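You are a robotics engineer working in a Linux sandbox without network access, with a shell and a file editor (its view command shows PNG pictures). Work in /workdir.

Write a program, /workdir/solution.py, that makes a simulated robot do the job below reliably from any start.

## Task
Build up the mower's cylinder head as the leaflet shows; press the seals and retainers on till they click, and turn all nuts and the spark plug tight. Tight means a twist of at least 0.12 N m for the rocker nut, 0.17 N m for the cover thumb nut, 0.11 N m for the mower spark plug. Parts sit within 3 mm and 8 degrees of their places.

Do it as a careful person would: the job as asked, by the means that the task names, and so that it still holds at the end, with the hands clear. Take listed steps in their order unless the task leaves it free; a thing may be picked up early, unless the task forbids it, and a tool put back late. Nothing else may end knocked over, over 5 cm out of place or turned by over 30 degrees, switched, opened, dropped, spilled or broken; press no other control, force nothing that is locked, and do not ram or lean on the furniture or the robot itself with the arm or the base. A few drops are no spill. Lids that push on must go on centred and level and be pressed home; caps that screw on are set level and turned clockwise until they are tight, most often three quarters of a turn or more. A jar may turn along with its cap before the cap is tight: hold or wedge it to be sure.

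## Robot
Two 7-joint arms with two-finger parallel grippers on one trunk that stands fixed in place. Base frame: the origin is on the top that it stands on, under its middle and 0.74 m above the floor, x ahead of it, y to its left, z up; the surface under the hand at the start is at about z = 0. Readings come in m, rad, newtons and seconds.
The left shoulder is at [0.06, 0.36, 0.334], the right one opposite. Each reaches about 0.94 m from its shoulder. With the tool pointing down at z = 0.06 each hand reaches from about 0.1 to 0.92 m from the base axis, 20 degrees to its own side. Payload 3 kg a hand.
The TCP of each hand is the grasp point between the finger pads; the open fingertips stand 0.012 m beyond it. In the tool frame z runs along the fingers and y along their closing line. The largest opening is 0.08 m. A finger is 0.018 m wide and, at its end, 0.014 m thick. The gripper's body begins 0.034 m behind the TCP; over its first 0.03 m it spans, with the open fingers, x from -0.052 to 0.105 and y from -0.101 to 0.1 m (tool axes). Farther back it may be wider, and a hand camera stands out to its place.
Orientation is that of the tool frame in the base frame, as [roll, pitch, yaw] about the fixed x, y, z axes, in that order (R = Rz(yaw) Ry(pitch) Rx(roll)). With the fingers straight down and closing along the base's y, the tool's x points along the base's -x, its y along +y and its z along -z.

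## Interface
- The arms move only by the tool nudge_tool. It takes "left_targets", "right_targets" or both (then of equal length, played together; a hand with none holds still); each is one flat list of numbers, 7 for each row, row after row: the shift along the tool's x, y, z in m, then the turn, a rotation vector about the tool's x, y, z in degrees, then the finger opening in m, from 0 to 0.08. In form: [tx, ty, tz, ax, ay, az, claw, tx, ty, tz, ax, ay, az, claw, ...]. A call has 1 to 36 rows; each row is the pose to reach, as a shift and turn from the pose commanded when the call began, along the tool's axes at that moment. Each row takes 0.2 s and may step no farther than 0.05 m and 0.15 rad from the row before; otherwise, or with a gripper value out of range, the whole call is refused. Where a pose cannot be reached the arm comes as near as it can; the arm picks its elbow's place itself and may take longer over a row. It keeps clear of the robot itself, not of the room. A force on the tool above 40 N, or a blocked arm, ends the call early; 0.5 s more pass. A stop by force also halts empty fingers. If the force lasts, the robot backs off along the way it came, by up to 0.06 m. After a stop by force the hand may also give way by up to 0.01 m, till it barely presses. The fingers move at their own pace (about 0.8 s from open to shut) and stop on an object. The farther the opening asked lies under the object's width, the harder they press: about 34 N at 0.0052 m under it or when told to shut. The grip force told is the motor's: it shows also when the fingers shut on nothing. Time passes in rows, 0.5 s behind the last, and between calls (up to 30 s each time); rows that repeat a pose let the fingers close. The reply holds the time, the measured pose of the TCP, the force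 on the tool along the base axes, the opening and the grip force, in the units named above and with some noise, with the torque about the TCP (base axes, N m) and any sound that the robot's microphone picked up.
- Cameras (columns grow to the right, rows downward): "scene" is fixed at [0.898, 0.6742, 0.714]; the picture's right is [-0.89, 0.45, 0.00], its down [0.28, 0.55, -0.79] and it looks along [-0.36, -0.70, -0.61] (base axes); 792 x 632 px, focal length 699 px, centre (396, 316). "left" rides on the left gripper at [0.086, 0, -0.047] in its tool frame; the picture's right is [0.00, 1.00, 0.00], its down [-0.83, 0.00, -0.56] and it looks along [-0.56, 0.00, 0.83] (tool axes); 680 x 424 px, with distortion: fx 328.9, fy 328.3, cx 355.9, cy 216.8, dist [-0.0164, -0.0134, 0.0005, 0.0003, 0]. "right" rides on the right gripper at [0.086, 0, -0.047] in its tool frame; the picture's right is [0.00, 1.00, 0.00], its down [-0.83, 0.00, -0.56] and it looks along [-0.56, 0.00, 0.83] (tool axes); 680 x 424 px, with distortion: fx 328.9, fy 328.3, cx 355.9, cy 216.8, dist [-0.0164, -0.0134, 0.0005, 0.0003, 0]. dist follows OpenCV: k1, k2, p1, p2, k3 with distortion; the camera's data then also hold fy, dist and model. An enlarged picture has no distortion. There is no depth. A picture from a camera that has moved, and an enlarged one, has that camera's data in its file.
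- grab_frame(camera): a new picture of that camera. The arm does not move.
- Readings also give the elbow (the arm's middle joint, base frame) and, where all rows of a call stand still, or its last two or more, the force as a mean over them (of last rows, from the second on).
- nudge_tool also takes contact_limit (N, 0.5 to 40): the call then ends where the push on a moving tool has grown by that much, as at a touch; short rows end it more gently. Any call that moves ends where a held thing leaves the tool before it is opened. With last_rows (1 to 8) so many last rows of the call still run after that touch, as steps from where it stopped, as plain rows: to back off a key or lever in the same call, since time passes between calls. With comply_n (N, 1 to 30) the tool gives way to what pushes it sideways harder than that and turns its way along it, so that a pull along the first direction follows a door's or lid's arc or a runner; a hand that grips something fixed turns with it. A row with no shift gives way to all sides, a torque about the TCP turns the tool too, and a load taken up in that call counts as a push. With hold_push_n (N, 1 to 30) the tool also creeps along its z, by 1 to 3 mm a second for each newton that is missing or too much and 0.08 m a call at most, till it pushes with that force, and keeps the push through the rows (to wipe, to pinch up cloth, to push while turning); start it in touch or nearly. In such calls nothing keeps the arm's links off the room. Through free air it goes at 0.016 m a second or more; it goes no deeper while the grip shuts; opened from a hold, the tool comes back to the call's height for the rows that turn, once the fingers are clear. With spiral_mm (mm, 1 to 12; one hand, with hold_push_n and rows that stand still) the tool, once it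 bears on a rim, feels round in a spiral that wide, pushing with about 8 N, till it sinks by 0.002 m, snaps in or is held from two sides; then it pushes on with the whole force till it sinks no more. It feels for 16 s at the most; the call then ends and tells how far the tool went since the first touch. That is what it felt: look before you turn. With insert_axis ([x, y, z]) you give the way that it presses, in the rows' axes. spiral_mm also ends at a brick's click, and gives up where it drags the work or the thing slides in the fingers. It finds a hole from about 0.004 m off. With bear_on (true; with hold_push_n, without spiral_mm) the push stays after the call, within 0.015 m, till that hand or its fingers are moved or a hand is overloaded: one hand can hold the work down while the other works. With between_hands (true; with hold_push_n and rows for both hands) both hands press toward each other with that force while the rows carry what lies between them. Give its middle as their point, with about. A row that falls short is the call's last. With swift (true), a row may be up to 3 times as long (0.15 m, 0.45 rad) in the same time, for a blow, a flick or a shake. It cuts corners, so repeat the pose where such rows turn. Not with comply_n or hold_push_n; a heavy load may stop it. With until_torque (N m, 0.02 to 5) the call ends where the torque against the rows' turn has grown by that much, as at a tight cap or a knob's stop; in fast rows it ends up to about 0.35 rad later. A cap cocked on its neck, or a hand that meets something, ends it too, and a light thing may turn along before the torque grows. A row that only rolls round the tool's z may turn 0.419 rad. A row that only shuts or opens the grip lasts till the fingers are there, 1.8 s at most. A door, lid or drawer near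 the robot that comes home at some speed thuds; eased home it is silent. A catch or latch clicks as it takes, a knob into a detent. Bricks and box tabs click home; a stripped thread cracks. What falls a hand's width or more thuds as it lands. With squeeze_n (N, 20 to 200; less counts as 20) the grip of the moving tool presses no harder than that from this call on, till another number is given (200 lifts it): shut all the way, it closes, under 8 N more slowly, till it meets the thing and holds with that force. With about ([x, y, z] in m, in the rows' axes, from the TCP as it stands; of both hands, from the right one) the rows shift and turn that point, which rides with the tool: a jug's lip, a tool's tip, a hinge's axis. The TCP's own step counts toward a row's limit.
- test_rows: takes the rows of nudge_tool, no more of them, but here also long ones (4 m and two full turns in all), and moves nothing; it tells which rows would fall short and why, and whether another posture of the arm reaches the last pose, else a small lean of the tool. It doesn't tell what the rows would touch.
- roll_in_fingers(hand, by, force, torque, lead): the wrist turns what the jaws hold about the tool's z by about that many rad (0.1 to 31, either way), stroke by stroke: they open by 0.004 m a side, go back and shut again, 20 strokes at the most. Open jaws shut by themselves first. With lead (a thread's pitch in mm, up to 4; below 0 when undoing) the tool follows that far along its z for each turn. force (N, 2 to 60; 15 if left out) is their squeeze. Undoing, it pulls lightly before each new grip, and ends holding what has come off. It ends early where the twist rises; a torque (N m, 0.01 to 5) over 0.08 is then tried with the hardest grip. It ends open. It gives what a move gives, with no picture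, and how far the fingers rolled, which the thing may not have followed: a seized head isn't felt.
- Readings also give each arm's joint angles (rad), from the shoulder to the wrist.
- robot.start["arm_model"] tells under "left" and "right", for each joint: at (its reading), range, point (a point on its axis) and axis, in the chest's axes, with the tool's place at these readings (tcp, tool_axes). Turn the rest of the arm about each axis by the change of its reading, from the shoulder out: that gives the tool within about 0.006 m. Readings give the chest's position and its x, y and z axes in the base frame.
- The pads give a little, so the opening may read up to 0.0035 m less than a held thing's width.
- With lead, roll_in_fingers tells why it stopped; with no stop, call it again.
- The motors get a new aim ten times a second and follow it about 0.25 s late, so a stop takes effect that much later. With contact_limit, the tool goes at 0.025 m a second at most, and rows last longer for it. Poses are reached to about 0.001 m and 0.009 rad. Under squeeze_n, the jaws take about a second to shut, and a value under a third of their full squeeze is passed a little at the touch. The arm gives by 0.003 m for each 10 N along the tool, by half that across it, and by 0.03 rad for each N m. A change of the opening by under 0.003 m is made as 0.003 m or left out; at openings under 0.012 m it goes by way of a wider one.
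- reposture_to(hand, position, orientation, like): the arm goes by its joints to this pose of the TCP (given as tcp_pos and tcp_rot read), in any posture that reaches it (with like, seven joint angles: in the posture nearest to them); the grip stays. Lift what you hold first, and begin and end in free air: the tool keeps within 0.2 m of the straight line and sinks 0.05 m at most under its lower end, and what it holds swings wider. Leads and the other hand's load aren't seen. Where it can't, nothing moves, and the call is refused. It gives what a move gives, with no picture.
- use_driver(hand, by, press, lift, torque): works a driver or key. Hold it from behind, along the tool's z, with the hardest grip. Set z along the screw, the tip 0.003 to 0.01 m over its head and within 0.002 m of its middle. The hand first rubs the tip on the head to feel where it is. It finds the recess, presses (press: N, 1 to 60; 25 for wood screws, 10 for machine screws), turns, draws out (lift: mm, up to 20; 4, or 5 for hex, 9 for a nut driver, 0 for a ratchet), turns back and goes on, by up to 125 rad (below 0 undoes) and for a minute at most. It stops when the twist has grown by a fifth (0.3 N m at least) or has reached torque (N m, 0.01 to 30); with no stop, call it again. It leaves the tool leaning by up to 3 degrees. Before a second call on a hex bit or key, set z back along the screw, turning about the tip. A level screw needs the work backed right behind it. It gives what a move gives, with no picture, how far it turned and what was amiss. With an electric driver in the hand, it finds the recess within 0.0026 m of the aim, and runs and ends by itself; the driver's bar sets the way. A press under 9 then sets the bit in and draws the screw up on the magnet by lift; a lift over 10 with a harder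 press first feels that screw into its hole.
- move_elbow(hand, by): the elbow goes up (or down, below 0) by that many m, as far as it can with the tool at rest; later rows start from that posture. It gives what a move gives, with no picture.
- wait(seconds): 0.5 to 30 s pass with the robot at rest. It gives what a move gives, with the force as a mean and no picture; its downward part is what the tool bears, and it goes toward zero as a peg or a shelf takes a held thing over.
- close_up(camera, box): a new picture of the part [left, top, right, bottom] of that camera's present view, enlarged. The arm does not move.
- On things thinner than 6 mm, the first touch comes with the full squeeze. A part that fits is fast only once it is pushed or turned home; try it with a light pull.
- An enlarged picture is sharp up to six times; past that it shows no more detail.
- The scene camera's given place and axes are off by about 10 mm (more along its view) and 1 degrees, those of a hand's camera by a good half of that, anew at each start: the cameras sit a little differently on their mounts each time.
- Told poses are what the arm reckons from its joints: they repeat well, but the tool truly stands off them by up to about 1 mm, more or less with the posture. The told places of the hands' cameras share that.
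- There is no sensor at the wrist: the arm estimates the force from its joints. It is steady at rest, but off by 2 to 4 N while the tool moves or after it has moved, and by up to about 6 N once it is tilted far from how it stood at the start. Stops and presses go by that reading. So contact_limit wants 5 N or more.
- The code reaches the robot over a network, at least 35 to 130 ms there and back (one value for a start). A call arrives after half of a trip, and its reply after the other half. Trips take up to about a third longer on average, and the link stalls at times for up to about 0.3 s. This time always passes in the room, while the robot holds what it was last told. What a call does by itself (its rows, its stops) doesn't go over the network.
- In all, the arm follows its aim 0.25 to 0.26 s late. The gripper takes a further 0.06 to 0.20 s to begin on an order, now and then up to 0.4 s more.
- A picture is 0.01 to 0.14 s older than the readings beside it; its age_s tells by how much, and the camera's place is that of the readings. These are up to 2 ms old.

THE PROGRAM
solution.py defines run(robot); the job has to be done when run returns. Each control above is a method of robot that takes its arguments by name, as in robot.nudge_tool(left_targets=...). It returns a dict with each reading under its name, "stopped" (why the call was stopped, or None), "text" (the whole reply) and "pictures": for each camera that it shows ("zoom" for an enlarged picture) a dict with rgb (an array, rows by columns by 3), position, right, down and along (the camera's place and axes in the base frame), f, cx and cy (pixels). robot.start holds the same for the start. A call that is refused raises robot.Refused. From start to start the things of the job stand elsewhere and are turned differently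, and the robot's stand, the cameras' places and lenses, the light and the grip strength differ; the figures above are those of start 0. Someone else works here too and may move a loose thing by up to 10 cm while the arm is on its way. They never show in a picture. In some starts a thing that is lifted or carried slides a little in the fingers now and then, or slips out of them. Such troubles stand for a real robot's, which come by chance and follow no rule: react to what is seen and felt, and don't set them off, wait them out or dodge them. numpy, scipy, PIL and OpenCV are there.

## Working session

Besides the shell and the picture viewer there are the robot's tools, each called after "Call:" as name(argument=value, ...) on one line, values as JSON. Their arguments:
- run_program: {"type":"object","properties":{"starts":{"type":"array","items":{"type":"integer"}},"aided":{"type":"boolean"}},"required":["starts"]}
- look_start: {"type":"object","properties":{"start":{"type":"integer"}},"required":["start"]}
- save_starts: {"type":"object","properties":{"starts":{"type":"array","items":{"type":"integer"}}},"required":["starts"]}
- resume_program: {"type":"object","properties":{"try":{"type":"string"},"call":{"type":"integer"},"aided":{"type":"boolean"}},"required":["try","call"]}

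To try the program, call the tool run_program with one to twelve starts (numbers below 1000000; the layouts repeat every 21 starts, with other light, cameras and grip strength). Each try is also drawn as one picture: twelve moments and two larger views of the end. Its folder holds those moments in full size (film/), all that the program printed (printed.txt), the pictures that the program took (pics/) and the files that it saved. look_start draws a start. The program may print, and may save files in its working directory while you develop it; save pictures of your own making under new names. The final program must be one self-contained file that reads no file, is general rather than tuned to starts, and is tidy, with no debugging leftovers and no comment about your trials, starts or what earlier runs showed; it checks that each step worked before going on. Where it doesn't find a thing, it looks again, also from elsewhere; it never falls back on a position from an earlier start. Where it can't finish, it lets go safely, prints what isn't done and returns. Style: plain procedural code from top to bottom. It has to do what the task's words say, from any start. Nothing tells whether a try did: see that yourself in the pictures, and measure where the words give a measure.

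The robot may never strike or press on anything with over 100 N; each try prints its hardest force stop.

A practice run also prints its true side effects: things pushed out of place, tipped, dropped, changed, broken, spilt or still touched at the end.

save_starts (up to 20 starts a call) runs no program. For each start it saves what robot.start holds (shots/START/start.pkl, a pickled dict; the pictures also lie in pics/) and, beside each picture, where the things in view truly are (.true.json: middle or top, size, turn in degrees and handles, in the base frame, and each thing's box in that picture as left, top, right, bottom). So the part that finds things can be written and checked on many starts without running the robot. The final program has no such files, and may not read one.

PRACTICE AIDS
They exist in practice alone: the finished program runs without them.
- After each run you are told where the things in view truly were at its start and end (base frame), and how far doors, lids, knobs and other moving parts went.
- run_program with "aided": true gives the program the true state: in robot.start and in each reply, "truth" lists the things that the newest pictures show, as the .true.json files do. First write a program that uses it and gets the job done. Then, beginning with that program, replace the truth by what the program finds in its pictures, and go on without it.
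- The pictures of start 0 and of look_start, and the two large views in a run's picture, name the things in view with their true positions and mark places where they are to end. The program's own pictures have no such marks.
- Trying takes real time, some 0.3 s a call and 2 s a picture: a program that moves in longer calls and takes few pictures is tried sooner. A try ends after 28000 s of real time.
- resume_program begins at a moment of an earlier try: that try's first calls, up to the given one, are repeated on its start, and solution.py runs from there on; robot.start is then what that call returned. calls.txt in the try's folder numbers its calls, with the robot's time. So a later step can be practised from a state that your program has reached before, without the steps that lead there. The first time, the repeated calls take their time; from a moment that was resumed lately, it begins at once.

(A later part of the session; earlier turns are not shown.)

View /workdir/pics/a.png

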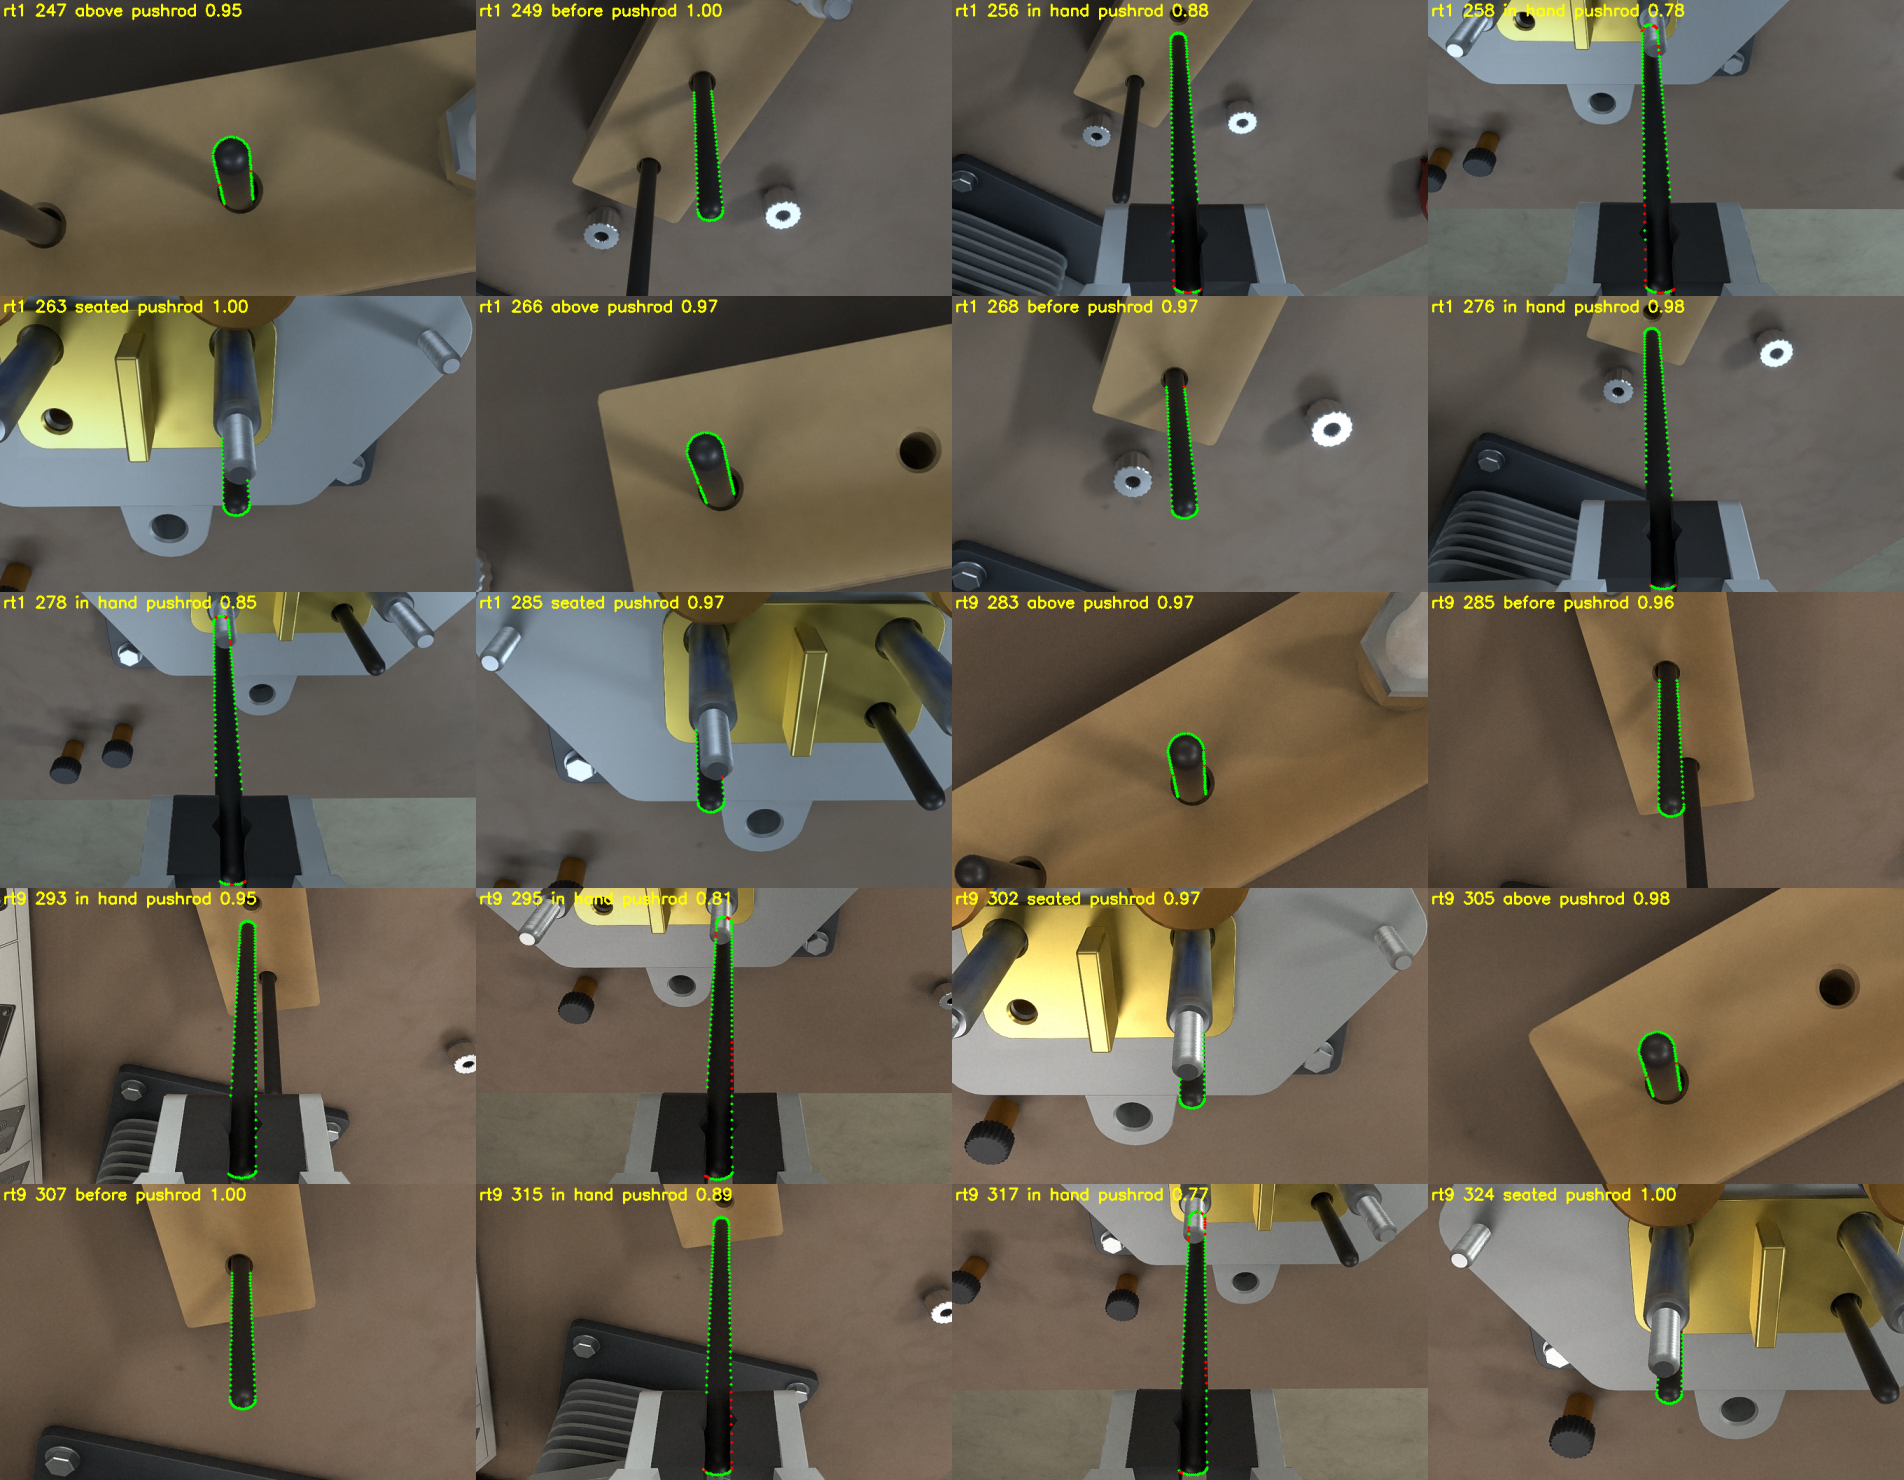

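```bash
cd /workdir; wc -l src/*.py; cat src/a_geometry.py src/b_motion.py
```

```text
  221 src/a_geometry.py
  129 src/b_motion.py
  207 src/c_vision.py
  274 src/d_survey.py
  223 src/e_fetch.py
  194 src/f_fit.py
 1248 total
"""Builds up the mower's cylinder head as the leaflet shows.

Lengths are in mm and angles in degrees. A pose is a 4 x 4 matrix, in the base frame unless
named otherwise. Each thing is described once, as a stack of convex slabs; that gives its
outline for the cameras as well as the room that the gripper has to leave it.
"""
import cv2
import numpy as np
from numpy.linalg import inv, norm
from scipy.spatial.transform import Rotation

HANDS = ('left', 'right')
SIDE = {'left': 1, 'right': -1}
TIP = 12  # the fingertips stand this far beyond the TCP
DECK = 85  # height of the head's deck over the table

state = {}


class Trouble(Exception):
    """A step did not work."""


# ---------------------------------------------------------------- poses and shapes

def pose(x=0, y=0, z=0, yaw=0, pitch=0, roll=0):
    frame = np.eye(4)
    frame[:3, :3] = Rotation.from_euler('xyz', [roll, pitch, yaw], degrees=True).as_matrix()
    frame[:3, 3] = x, y, z
    return frame


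def tool(x=0, y=0, z=0, yaw=0, tilt=0, lean=0):
    """The tool pointing down. A positive tilt raises its camera, lean tips it along the jaws."""
    return pose(x, y, z, yaw, 180 + tilt, lean)


def small(step):
    """The pose of a shift and a rotation vector."""
    frame = np.eye(4)
    frame[:3, :3] = cv2.Rodrigues(np.radians(step[3:6]))[0]
    frame[:3, 3] = step[:3]
    return frame


def raised(frame, height):
    return pose(z=height) @ frame


def apply(frame, points):
    return np.asarray(points) @ frame[:3, :3].T + frame[:3, 3]


def place_of(frame):
    return frame[:3, 3]


def turn_of(frame):
    return Rotation.from_matrix(frame[:3, :3]).as_rotvec(degrees=True)


def yaw_of(frame):
    return np.degrees(np.arctan2(-frame[0, 1], frame[1, 1]))


def angle_between(one, other):
    """The angle between the z axes of two poses."""
    return np.degrees(np.arccos(np.clip(one[:3, 2] @ other[:3, 2], -1, 1)))


def wrap(angle):
    return (angle + 180) % 360 - 180


def box(x0, x1, y0, y1):
    return [(x1, y0), (x1, y1), (x0, y1), (x0, y0)]


def contour(corners, radius):
    """Points and normals round the hull of discs at the corners, which run counter-clockwise."""
    corners = np.array(corners, float)
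    along = np.roll(corners, -1, 0) - corners
    facing = np.arctan2(-along[:, 0], along[:, 1])
    points, angles = [], []
    for i, corner in enumerate(corners):
        sweep = (facing[i] - facing[i - 1]) % (2 * np.pi) or 2 * np.pi
        count = int(np.ceil(sweep / (0.131 if radius > 2 else 0.8)))
        length = int(np.ceil(norm(along[i]) / 4))
        angles += list(facing[i - 1] + sweep * (np.arange(count) + 0.5) / count)
        angles += [facing[i]] * length
        points += [corner] * count + [corner + along[i] * (k + 0.5) / length for k in range(length)]
    normals = np.stack([np.cos(angles), np.sin(angles)], 1)
    return np.array(points) + radius * normals, normals


def slab(corners, radius, bottom, top, edges='outline', bevel=0.0):
    """An upright convex prism. Of its edges the cameras use 'outline', 'top', 'sides' or 'none'."""
    points, normals = contour(corners, radius)
    straight = (norm(normals - np.roll(normals, 1, 0), axis=1) < 1e-9)
    walls = np.unique(np.vstack([normals[straight], normals[::2]]).round(6), axis=0)
    planes = [(*wall, 0, -(np.array(corners) @ wall).max() - radius) for wall in walls]
    return dict(points=points, normals=normals, bottom=bottom, top=top, edges=edges, bevel=bevel,
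                planes=np.array(planes + [(0, 0, 1, -top), (0, 0, -1, bottom)]))


def hole(corners, radius, top, far_radius=None, far_top=None):
    """A hole, which shows its upper rim on the near side and maybe a lower one on the far side."""
    points, normals = contour(corners, radius)
    return dict(points=points, normals=normals, top=top, edges='hole',
                far_points=points + normals * ((far_radius or radius) - radius),
                far_top=top if far_top is None else far_top)


def solids(shape):
    return [piece for piece in shape if piece['edges'] != 'hole']


AXIS = [(0, 0)]
HEXAGON = [(48, -46), (48, 46), (0, 80), (-48, 46), (-48, -46), (0, -80)]
ROCKER = [(-36, -3), (-30, -5.2), (0, -10), (25, -7.3), (29, -5.3), (31.3, -2), (31.3, 2), (29, 5.3),
          (25, 7.3), (0, 10), (-30, 5.2), (-36, 3)]
BOTH = (1, -1)

SHAPES = {
    'seal': [slab(AXIS, 7.2, 6.9, 12, bevel=0.3), slab(AXIS, 7.5, 0, 6.9, 'sides'), hole(AXIS, 3.2, 12)],
    'spring': [slab(AXIS, 12.2, 0, 30, bevel=2.5), hole(AXIS, 9, 28)],
    'retainer': [slab(AXIS, 12.46, 3.8, 10.5, bevel=1), slab(AXIS, 8.5, 0, 3.8, 'none'),
                 hole(AXIS, 4.74, 10.5, 3.22, 9)],
    'plate': [slab(box(-13.8, 13.8, -29.8, 29.8), 8.1, 0, 2.7),
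              slab(box(-14.5, 14.5, -2, 2), 0.8, 2.7, 18.5, 'top')]
    + [hole([(-12, 26 * s)], 6.1, 2.7, far_top=0.5) for s in BOTH]
    + [hole([(12, 26 * s)], 4.55, 2.7, far_top=0.5) for s in BOTH],
    'pushrod': [slab(AXIS, 3, 0, 94, bevel=1)],
    'rocker': [slab(ROCKER, 1, 5.9, 15.5), slab([(24, 0)], 6, 0, 19, 'none'), hole(AXIS, 3.35, 15.5)],
    'rocker nut': [slab(AXIS, 8.6, 0, 15, 'top'), hole(AXIS, 3.2, 15)],
    'gasket': [slab(HEXAGON, 12, 0, 4), hole(box(-47.8, 47.8, -45.8, 45.8), 0.1, 4, far_top=0)]
    + [hole([(0, 80 * s)], 3.65, 4) for s in BOTH],
    'cover': [slab(HEXAGON, 12, 0, 4), slab(box(-36.6, 36.6, -35.1, 35.1), 10.9, 4, 75, 'top', 3.5),
              slab(box(-42, 42, -40, 40), 11, 4, 30, 'none'), slab(AXIS, 11, 75, 91, 'none'),
              slab(AXIS, 12.6, 91, 97, 'top', 0.6)] + [hole([(0, 80 * s)], 3.7, 4) for s in BOTH],
    'thumb nut': [slab(AXIS, 11.3, 21, 32, bevel=1.5), slab(AXIS, 7.95, 0, 21)],
    'plug': [slab(AXIS, 6.2, 30, 60, 'sides'), slab(AXIS, 3, 60, 68, bevel=1),
             slab(AXIS, 11, 20, 30, 'top'), slab(AXIS, 7, 0, 20, 'sides')],
    'rack': [slab(box(-23, 23, -70, 70), 1, 0, 40, 'top')],
    'board': [slab(box(-66, 66, -62, 62), 0.1, 0, 5, 'none')]
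    + [slab(box(-66, 66, 52.5 * s - 4, 52.5 * s + 4), 0.1, 5, 16, 'none') for s in BOTH],
    'leaflet': [slab(box(-297, 0, -209, 209), 0.1, -130, 0, 'top')],
    'head': [slab(HEXAGON, 12, -10, 0, 'top'), slab(box(-46, 46, -48, 48), 12, -DECK, -10, 'none'),
             slab([(94, 0), (55, 6), (55, -6)], 17, -DECK, -24.6, 'none'), hole([(94, 0)], 7.7, -24.6),
             slab(box(-57, 106, -92, 92), 8, -DECK, -76, 'none')]
    + [slab([(u, 86 * s)], 10, -76, -68, 'none') for u in (-51, 100) for s in BOTH]
    + [piece for s in BOTH for piece in (
        slab([(-30, 26 * s)], 5.4, 3, 12, 'sides'), slab([(-30, 26 * s)], 3, 12, 44, 'sides'),
        slab([(0, 26 * s)], 5, 0, 44, 'sides'), slab([(0, 26 * s)], 3, 44, 61, 'none'),
        slab([(0, 80 * s)], 3, 0, 17, 'none'), hole([(24, 26 * s)], 3.7, 0))],
}


def fingers(opening):
    """Both fingers, in the tool frame."""
    steps = ((9, 15, -6, TIP), (10.5, 21, -20, -6), (10.5, 26, -34, -20))
    return [slab(box(-width, width, *sorted((s * opening / 2, s * (opening / 2 + thick)))), 0.1, z0, z1)
            for s in BOTH for width, thick, z0, z1 in steps]


def skin(shape, spacing=4):
    """Points all over the walls and the upper faces of a shape's slabs."""
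    found = []
    for piece in solids(shape):
        low, high = piece['points'].min(0), piece['points'].max(0)
        grid = np.mgrid[low[0]:high[0]:spacing, low[1]:high[1]:spacing].reshape(2, -1).T
        walls = piece['planes'][:-2]
        found.append(at_height(grid[(grid @ walls[:, :2].T + walls[:, 3]).max(1) < 0], piece['top']))
        count = int(np.ceil((piece['top'] - piece['bottom']) / 8)) + 1
        found += [at_height(piece['points'], z) for z in np.linspace(piece['bottom'], piece['top'], count)]
    return np.vstack(found)


def at_height(points, height):
    return np.column_stack([points, np.broadcast_to(height, len(points))])


PALM = skin([slab(box(-12, 12, -92, 92), 9, -110, -34), slab(box(-52, -20, -21, 21), 0.1, -80, -45),
             slab(box(68, 105, -22, 22), 0.1, -95, -44), slab(AXIS, 52, -210, -110)])


def hidden(points, eye, shape, frame):
    """Which of the points a shape hides from the eye."""
    back = inv(frame)
    points, eye = apply(back, points), apply(back, eye)
    covered = np.zeros(len(points), bool)
    for piece in solids(shape):
        planes = piece['planes']
        here = points @ planes[:, :3].T + planes[:, 3] + 0.4
        there = planes[:, :3] @ eye + planes[:, 3] + 0.4
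        crossing = here / np.where(np.abs(here - there) < 1e-9, 1e-9, here - there)
        enter = np.where(here > 0, np.where(there < here, crossing, 2), 0).max(1)
        leave = np.where((there > 0) & (there > here), crossing, 1).min(1)
        covered |= (enter < leave) & (enter < 1)
    return covered


def clearance(points, things):
    """How far the points stay from the things, with all that lies under an upright one counted in."""
    least = 30.0
    low, high = points.min(0) - 30, points.max(0) + 30
    for thing in things:
        frame = thing['pose']
        for piece in solids(SHAPES[thing['kind']]):
            rims = apply(frame, np.vstack([at_height(piece['points'], piece[z]) for z in ('top', 'bottom')]))
            near, far = rims.min(0), rims.max(0)
            if (far < low).any() or (near > high).any():
                continue
            close = points[(points < far + least).all(1) & (points[:, :2] > near[:2] - least).all(1)]
            if len(close):
                planes = piece['planes'][:-1] if frame[2, 2] > 0.9 else piece['planes']
                gaps = apply(inv(frame), close) @ planes[:, :3].T + planes[:, 3]
                least = max(0.0, min(least, gaps.max(1).min()))
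    return least


# ---------------------------------------------------------------- moving the arms

def act(name, **arguments):
    reply = getattr(state['robot'], name)(**arguments)
    state.update({key: value for key, value in reply.items() if key.startswith(HANDS)})
    if reply.get('heard') or reply.get('stopped') and 'contact_limit' not in arguments: note('  !', name, reply.get('heard'), reply.get('stopped'))  #dev
    return reply


def tcp(hand):
    return pose(*np.multiply(state[hand + '_tcp_pos'], 1000), *np.degrees(state[hand + '_tcp_rot'])[::-1])


def width(hand):
    return state[hand + '_gripper_width'] * 1000


def play_rows(hand, rows, **options):
    """Runs rows of shift, turn and opening, as nudge_tool takes them but in mm."""
    state['opening'][hand] = rows[-1][6]
    scaled = np.array(rows, float) * [0.001, 0.001, 0.001, 1, 1, 1, 0.001]
    return act('nudge_tool', **{hand + '_targets': scaled.ravel().tolist()}, **options)


def play(hand, poses, openings=None, **options):
    back = inv(tcp(hand))
    openings = np.broadcast_to(state['opening'][hand] if openings is None else openings, len(poses))
    return play_rows(hand, [[*place_of(back @ goal), *turn_of(back @ goal), opening]
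                            for goal, opening in zip(poses, openings)], **options)


def jaws(hand, opening):
    return play_rows(hand, [[0, 0, 0, 0, 0, 0, opening]])


def line(start, goal, step=45, spin=0):
    """Poses from start to goal, turning by spin about the vertical and for the rest the short way."""
    rest = turn_of(inv(pose(yaw=spin) @ start) @ goal)
    shift = place_of(goal) - place_of(start)
    count = int(max(1, np.ceil(norm(shift) / step), np.ceil((abs(spin) + norm(rest)) / 8)))
    poses = []
    for share in np.arange(1, count + 1) / count:
        poses.append(pose(yaw=spin * share) @ start @ small([0, 0, 0, *(rest * share)]))
        poses[-1][:3, 3] = place_of(start) + shift * share
    return poses


def move(hand, goal, opening=None, step=45, **options):
    return play(hand, line(tcp(hand), goal, step), opening, **options)


def feel(hand, goal, limit=6):
    """Moves slowly to a pose; tells whether something was met on the way."""
    step = max(5, norm(place_of(goal) - place_of(tcp(hand))) / 34)
    return bool(move(hand, goal, step=step, contact_limit=limit)['stopped'])


def settle(hand, goal, tolerance=0.3):
    for _ in range(3):
        if norm(place_of(tcp(hand)) - place_of(goal)) < tolerance and angle_between(tcp(hand), goal) < 0.4:
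            return
        play(hand, line(tcp(hand), goal) + [goal])


def shoulder(hand):
    return np.array([60, 360 * SIDE[hand], 334])


def bearing(hand, frame):
    x, y, _ = place_of(frame) - shoulder(hand)
    return np.degrees(np.arctan2(y, x))


def wrist_roll(hand, frame):
    """How far the last joint stands from the middle of its range."""
    return wrap(yaw_of(frame) - bearing(hand, frame) + 45 * SIDE[hand])


def stretch(hand, frame):
    """How far the wrist is from the shoulder."""
    return norm(apply(frame, [0, 0, -207]) - shoulder(hand))


def reachable(hand, frame):
    return abs(wrist_roll(hand, frame)) < 145 and stretch(hand, frame) < 785


def travel(hand, goal, opening=None, height=230):
    """Goes up, across in front of the leaflet and down to a pose."""
    start = tcp(hand)
    way = [raised(start, max(0, height - start[2, 3])), raised(goal, max(0, height - goal[2, 3]))]
    if norm(place_of(goal)[:2] - place_of(start)[:2]) > 100 and min(way[0][2, 3], way[1][2, 3]) < 320:
        way[1:1] = [pose(x=410 - end[0, 3]) @ end for end in way if end[0, 3] < 400]
    poses = []
    for index, end in enumerate(way + [goal]):
        begin = poses[-1] if poses else start
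        spin = wrist_roll(hand, end) - wrist_roll(hand, begin) + bearing(hand, end) - bearing(hand, begin)
        if index == 0 or not np.allclose(begin, end):
            poses += line(begin, end, spin=spin)
    poses.append(goal)
    while poses:
        back = inv(tcp(hand))
        count = next((i for i, p in enumerate(poses) if i == 36 or norm(turn_of(back @ p)) > 165), len(poses))
        openings = [state['opening'][hand] if opening is None or p[2, 3] < height - 1 and norm(
            place_of(p)[:2] - place_of(start)[:2]) < 1 else opening for p in poses[:count]]
        if play(hand, poses[:count], openings)['stopped']:
            break
        poses = poses[count:]
    if norm(place_of(tcp(hand)) - place_of(goal)) > 5 or norm(turn_of(inv(tcp(hand)) @ goal)) > 3:
        raise Trouble('the %s arm did not get to its place' % hand)
    if opening is not None and opening != state['opening'][hand]:
        jaws(hand, opening)


def park(hand):
    rest = tool(450, 430 * SIDE[hand], 340)
    if norm(place_of(tcp(hand)) - place_of(rest)) > 20:
        travel(hand, rest, height=260)


def other_hand(hand):
    return 'right' if hand == 'left' else 'left'


def use(hand):
    """Gives one hand the room by parking the other."""
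    park(other_hand(hand))
```

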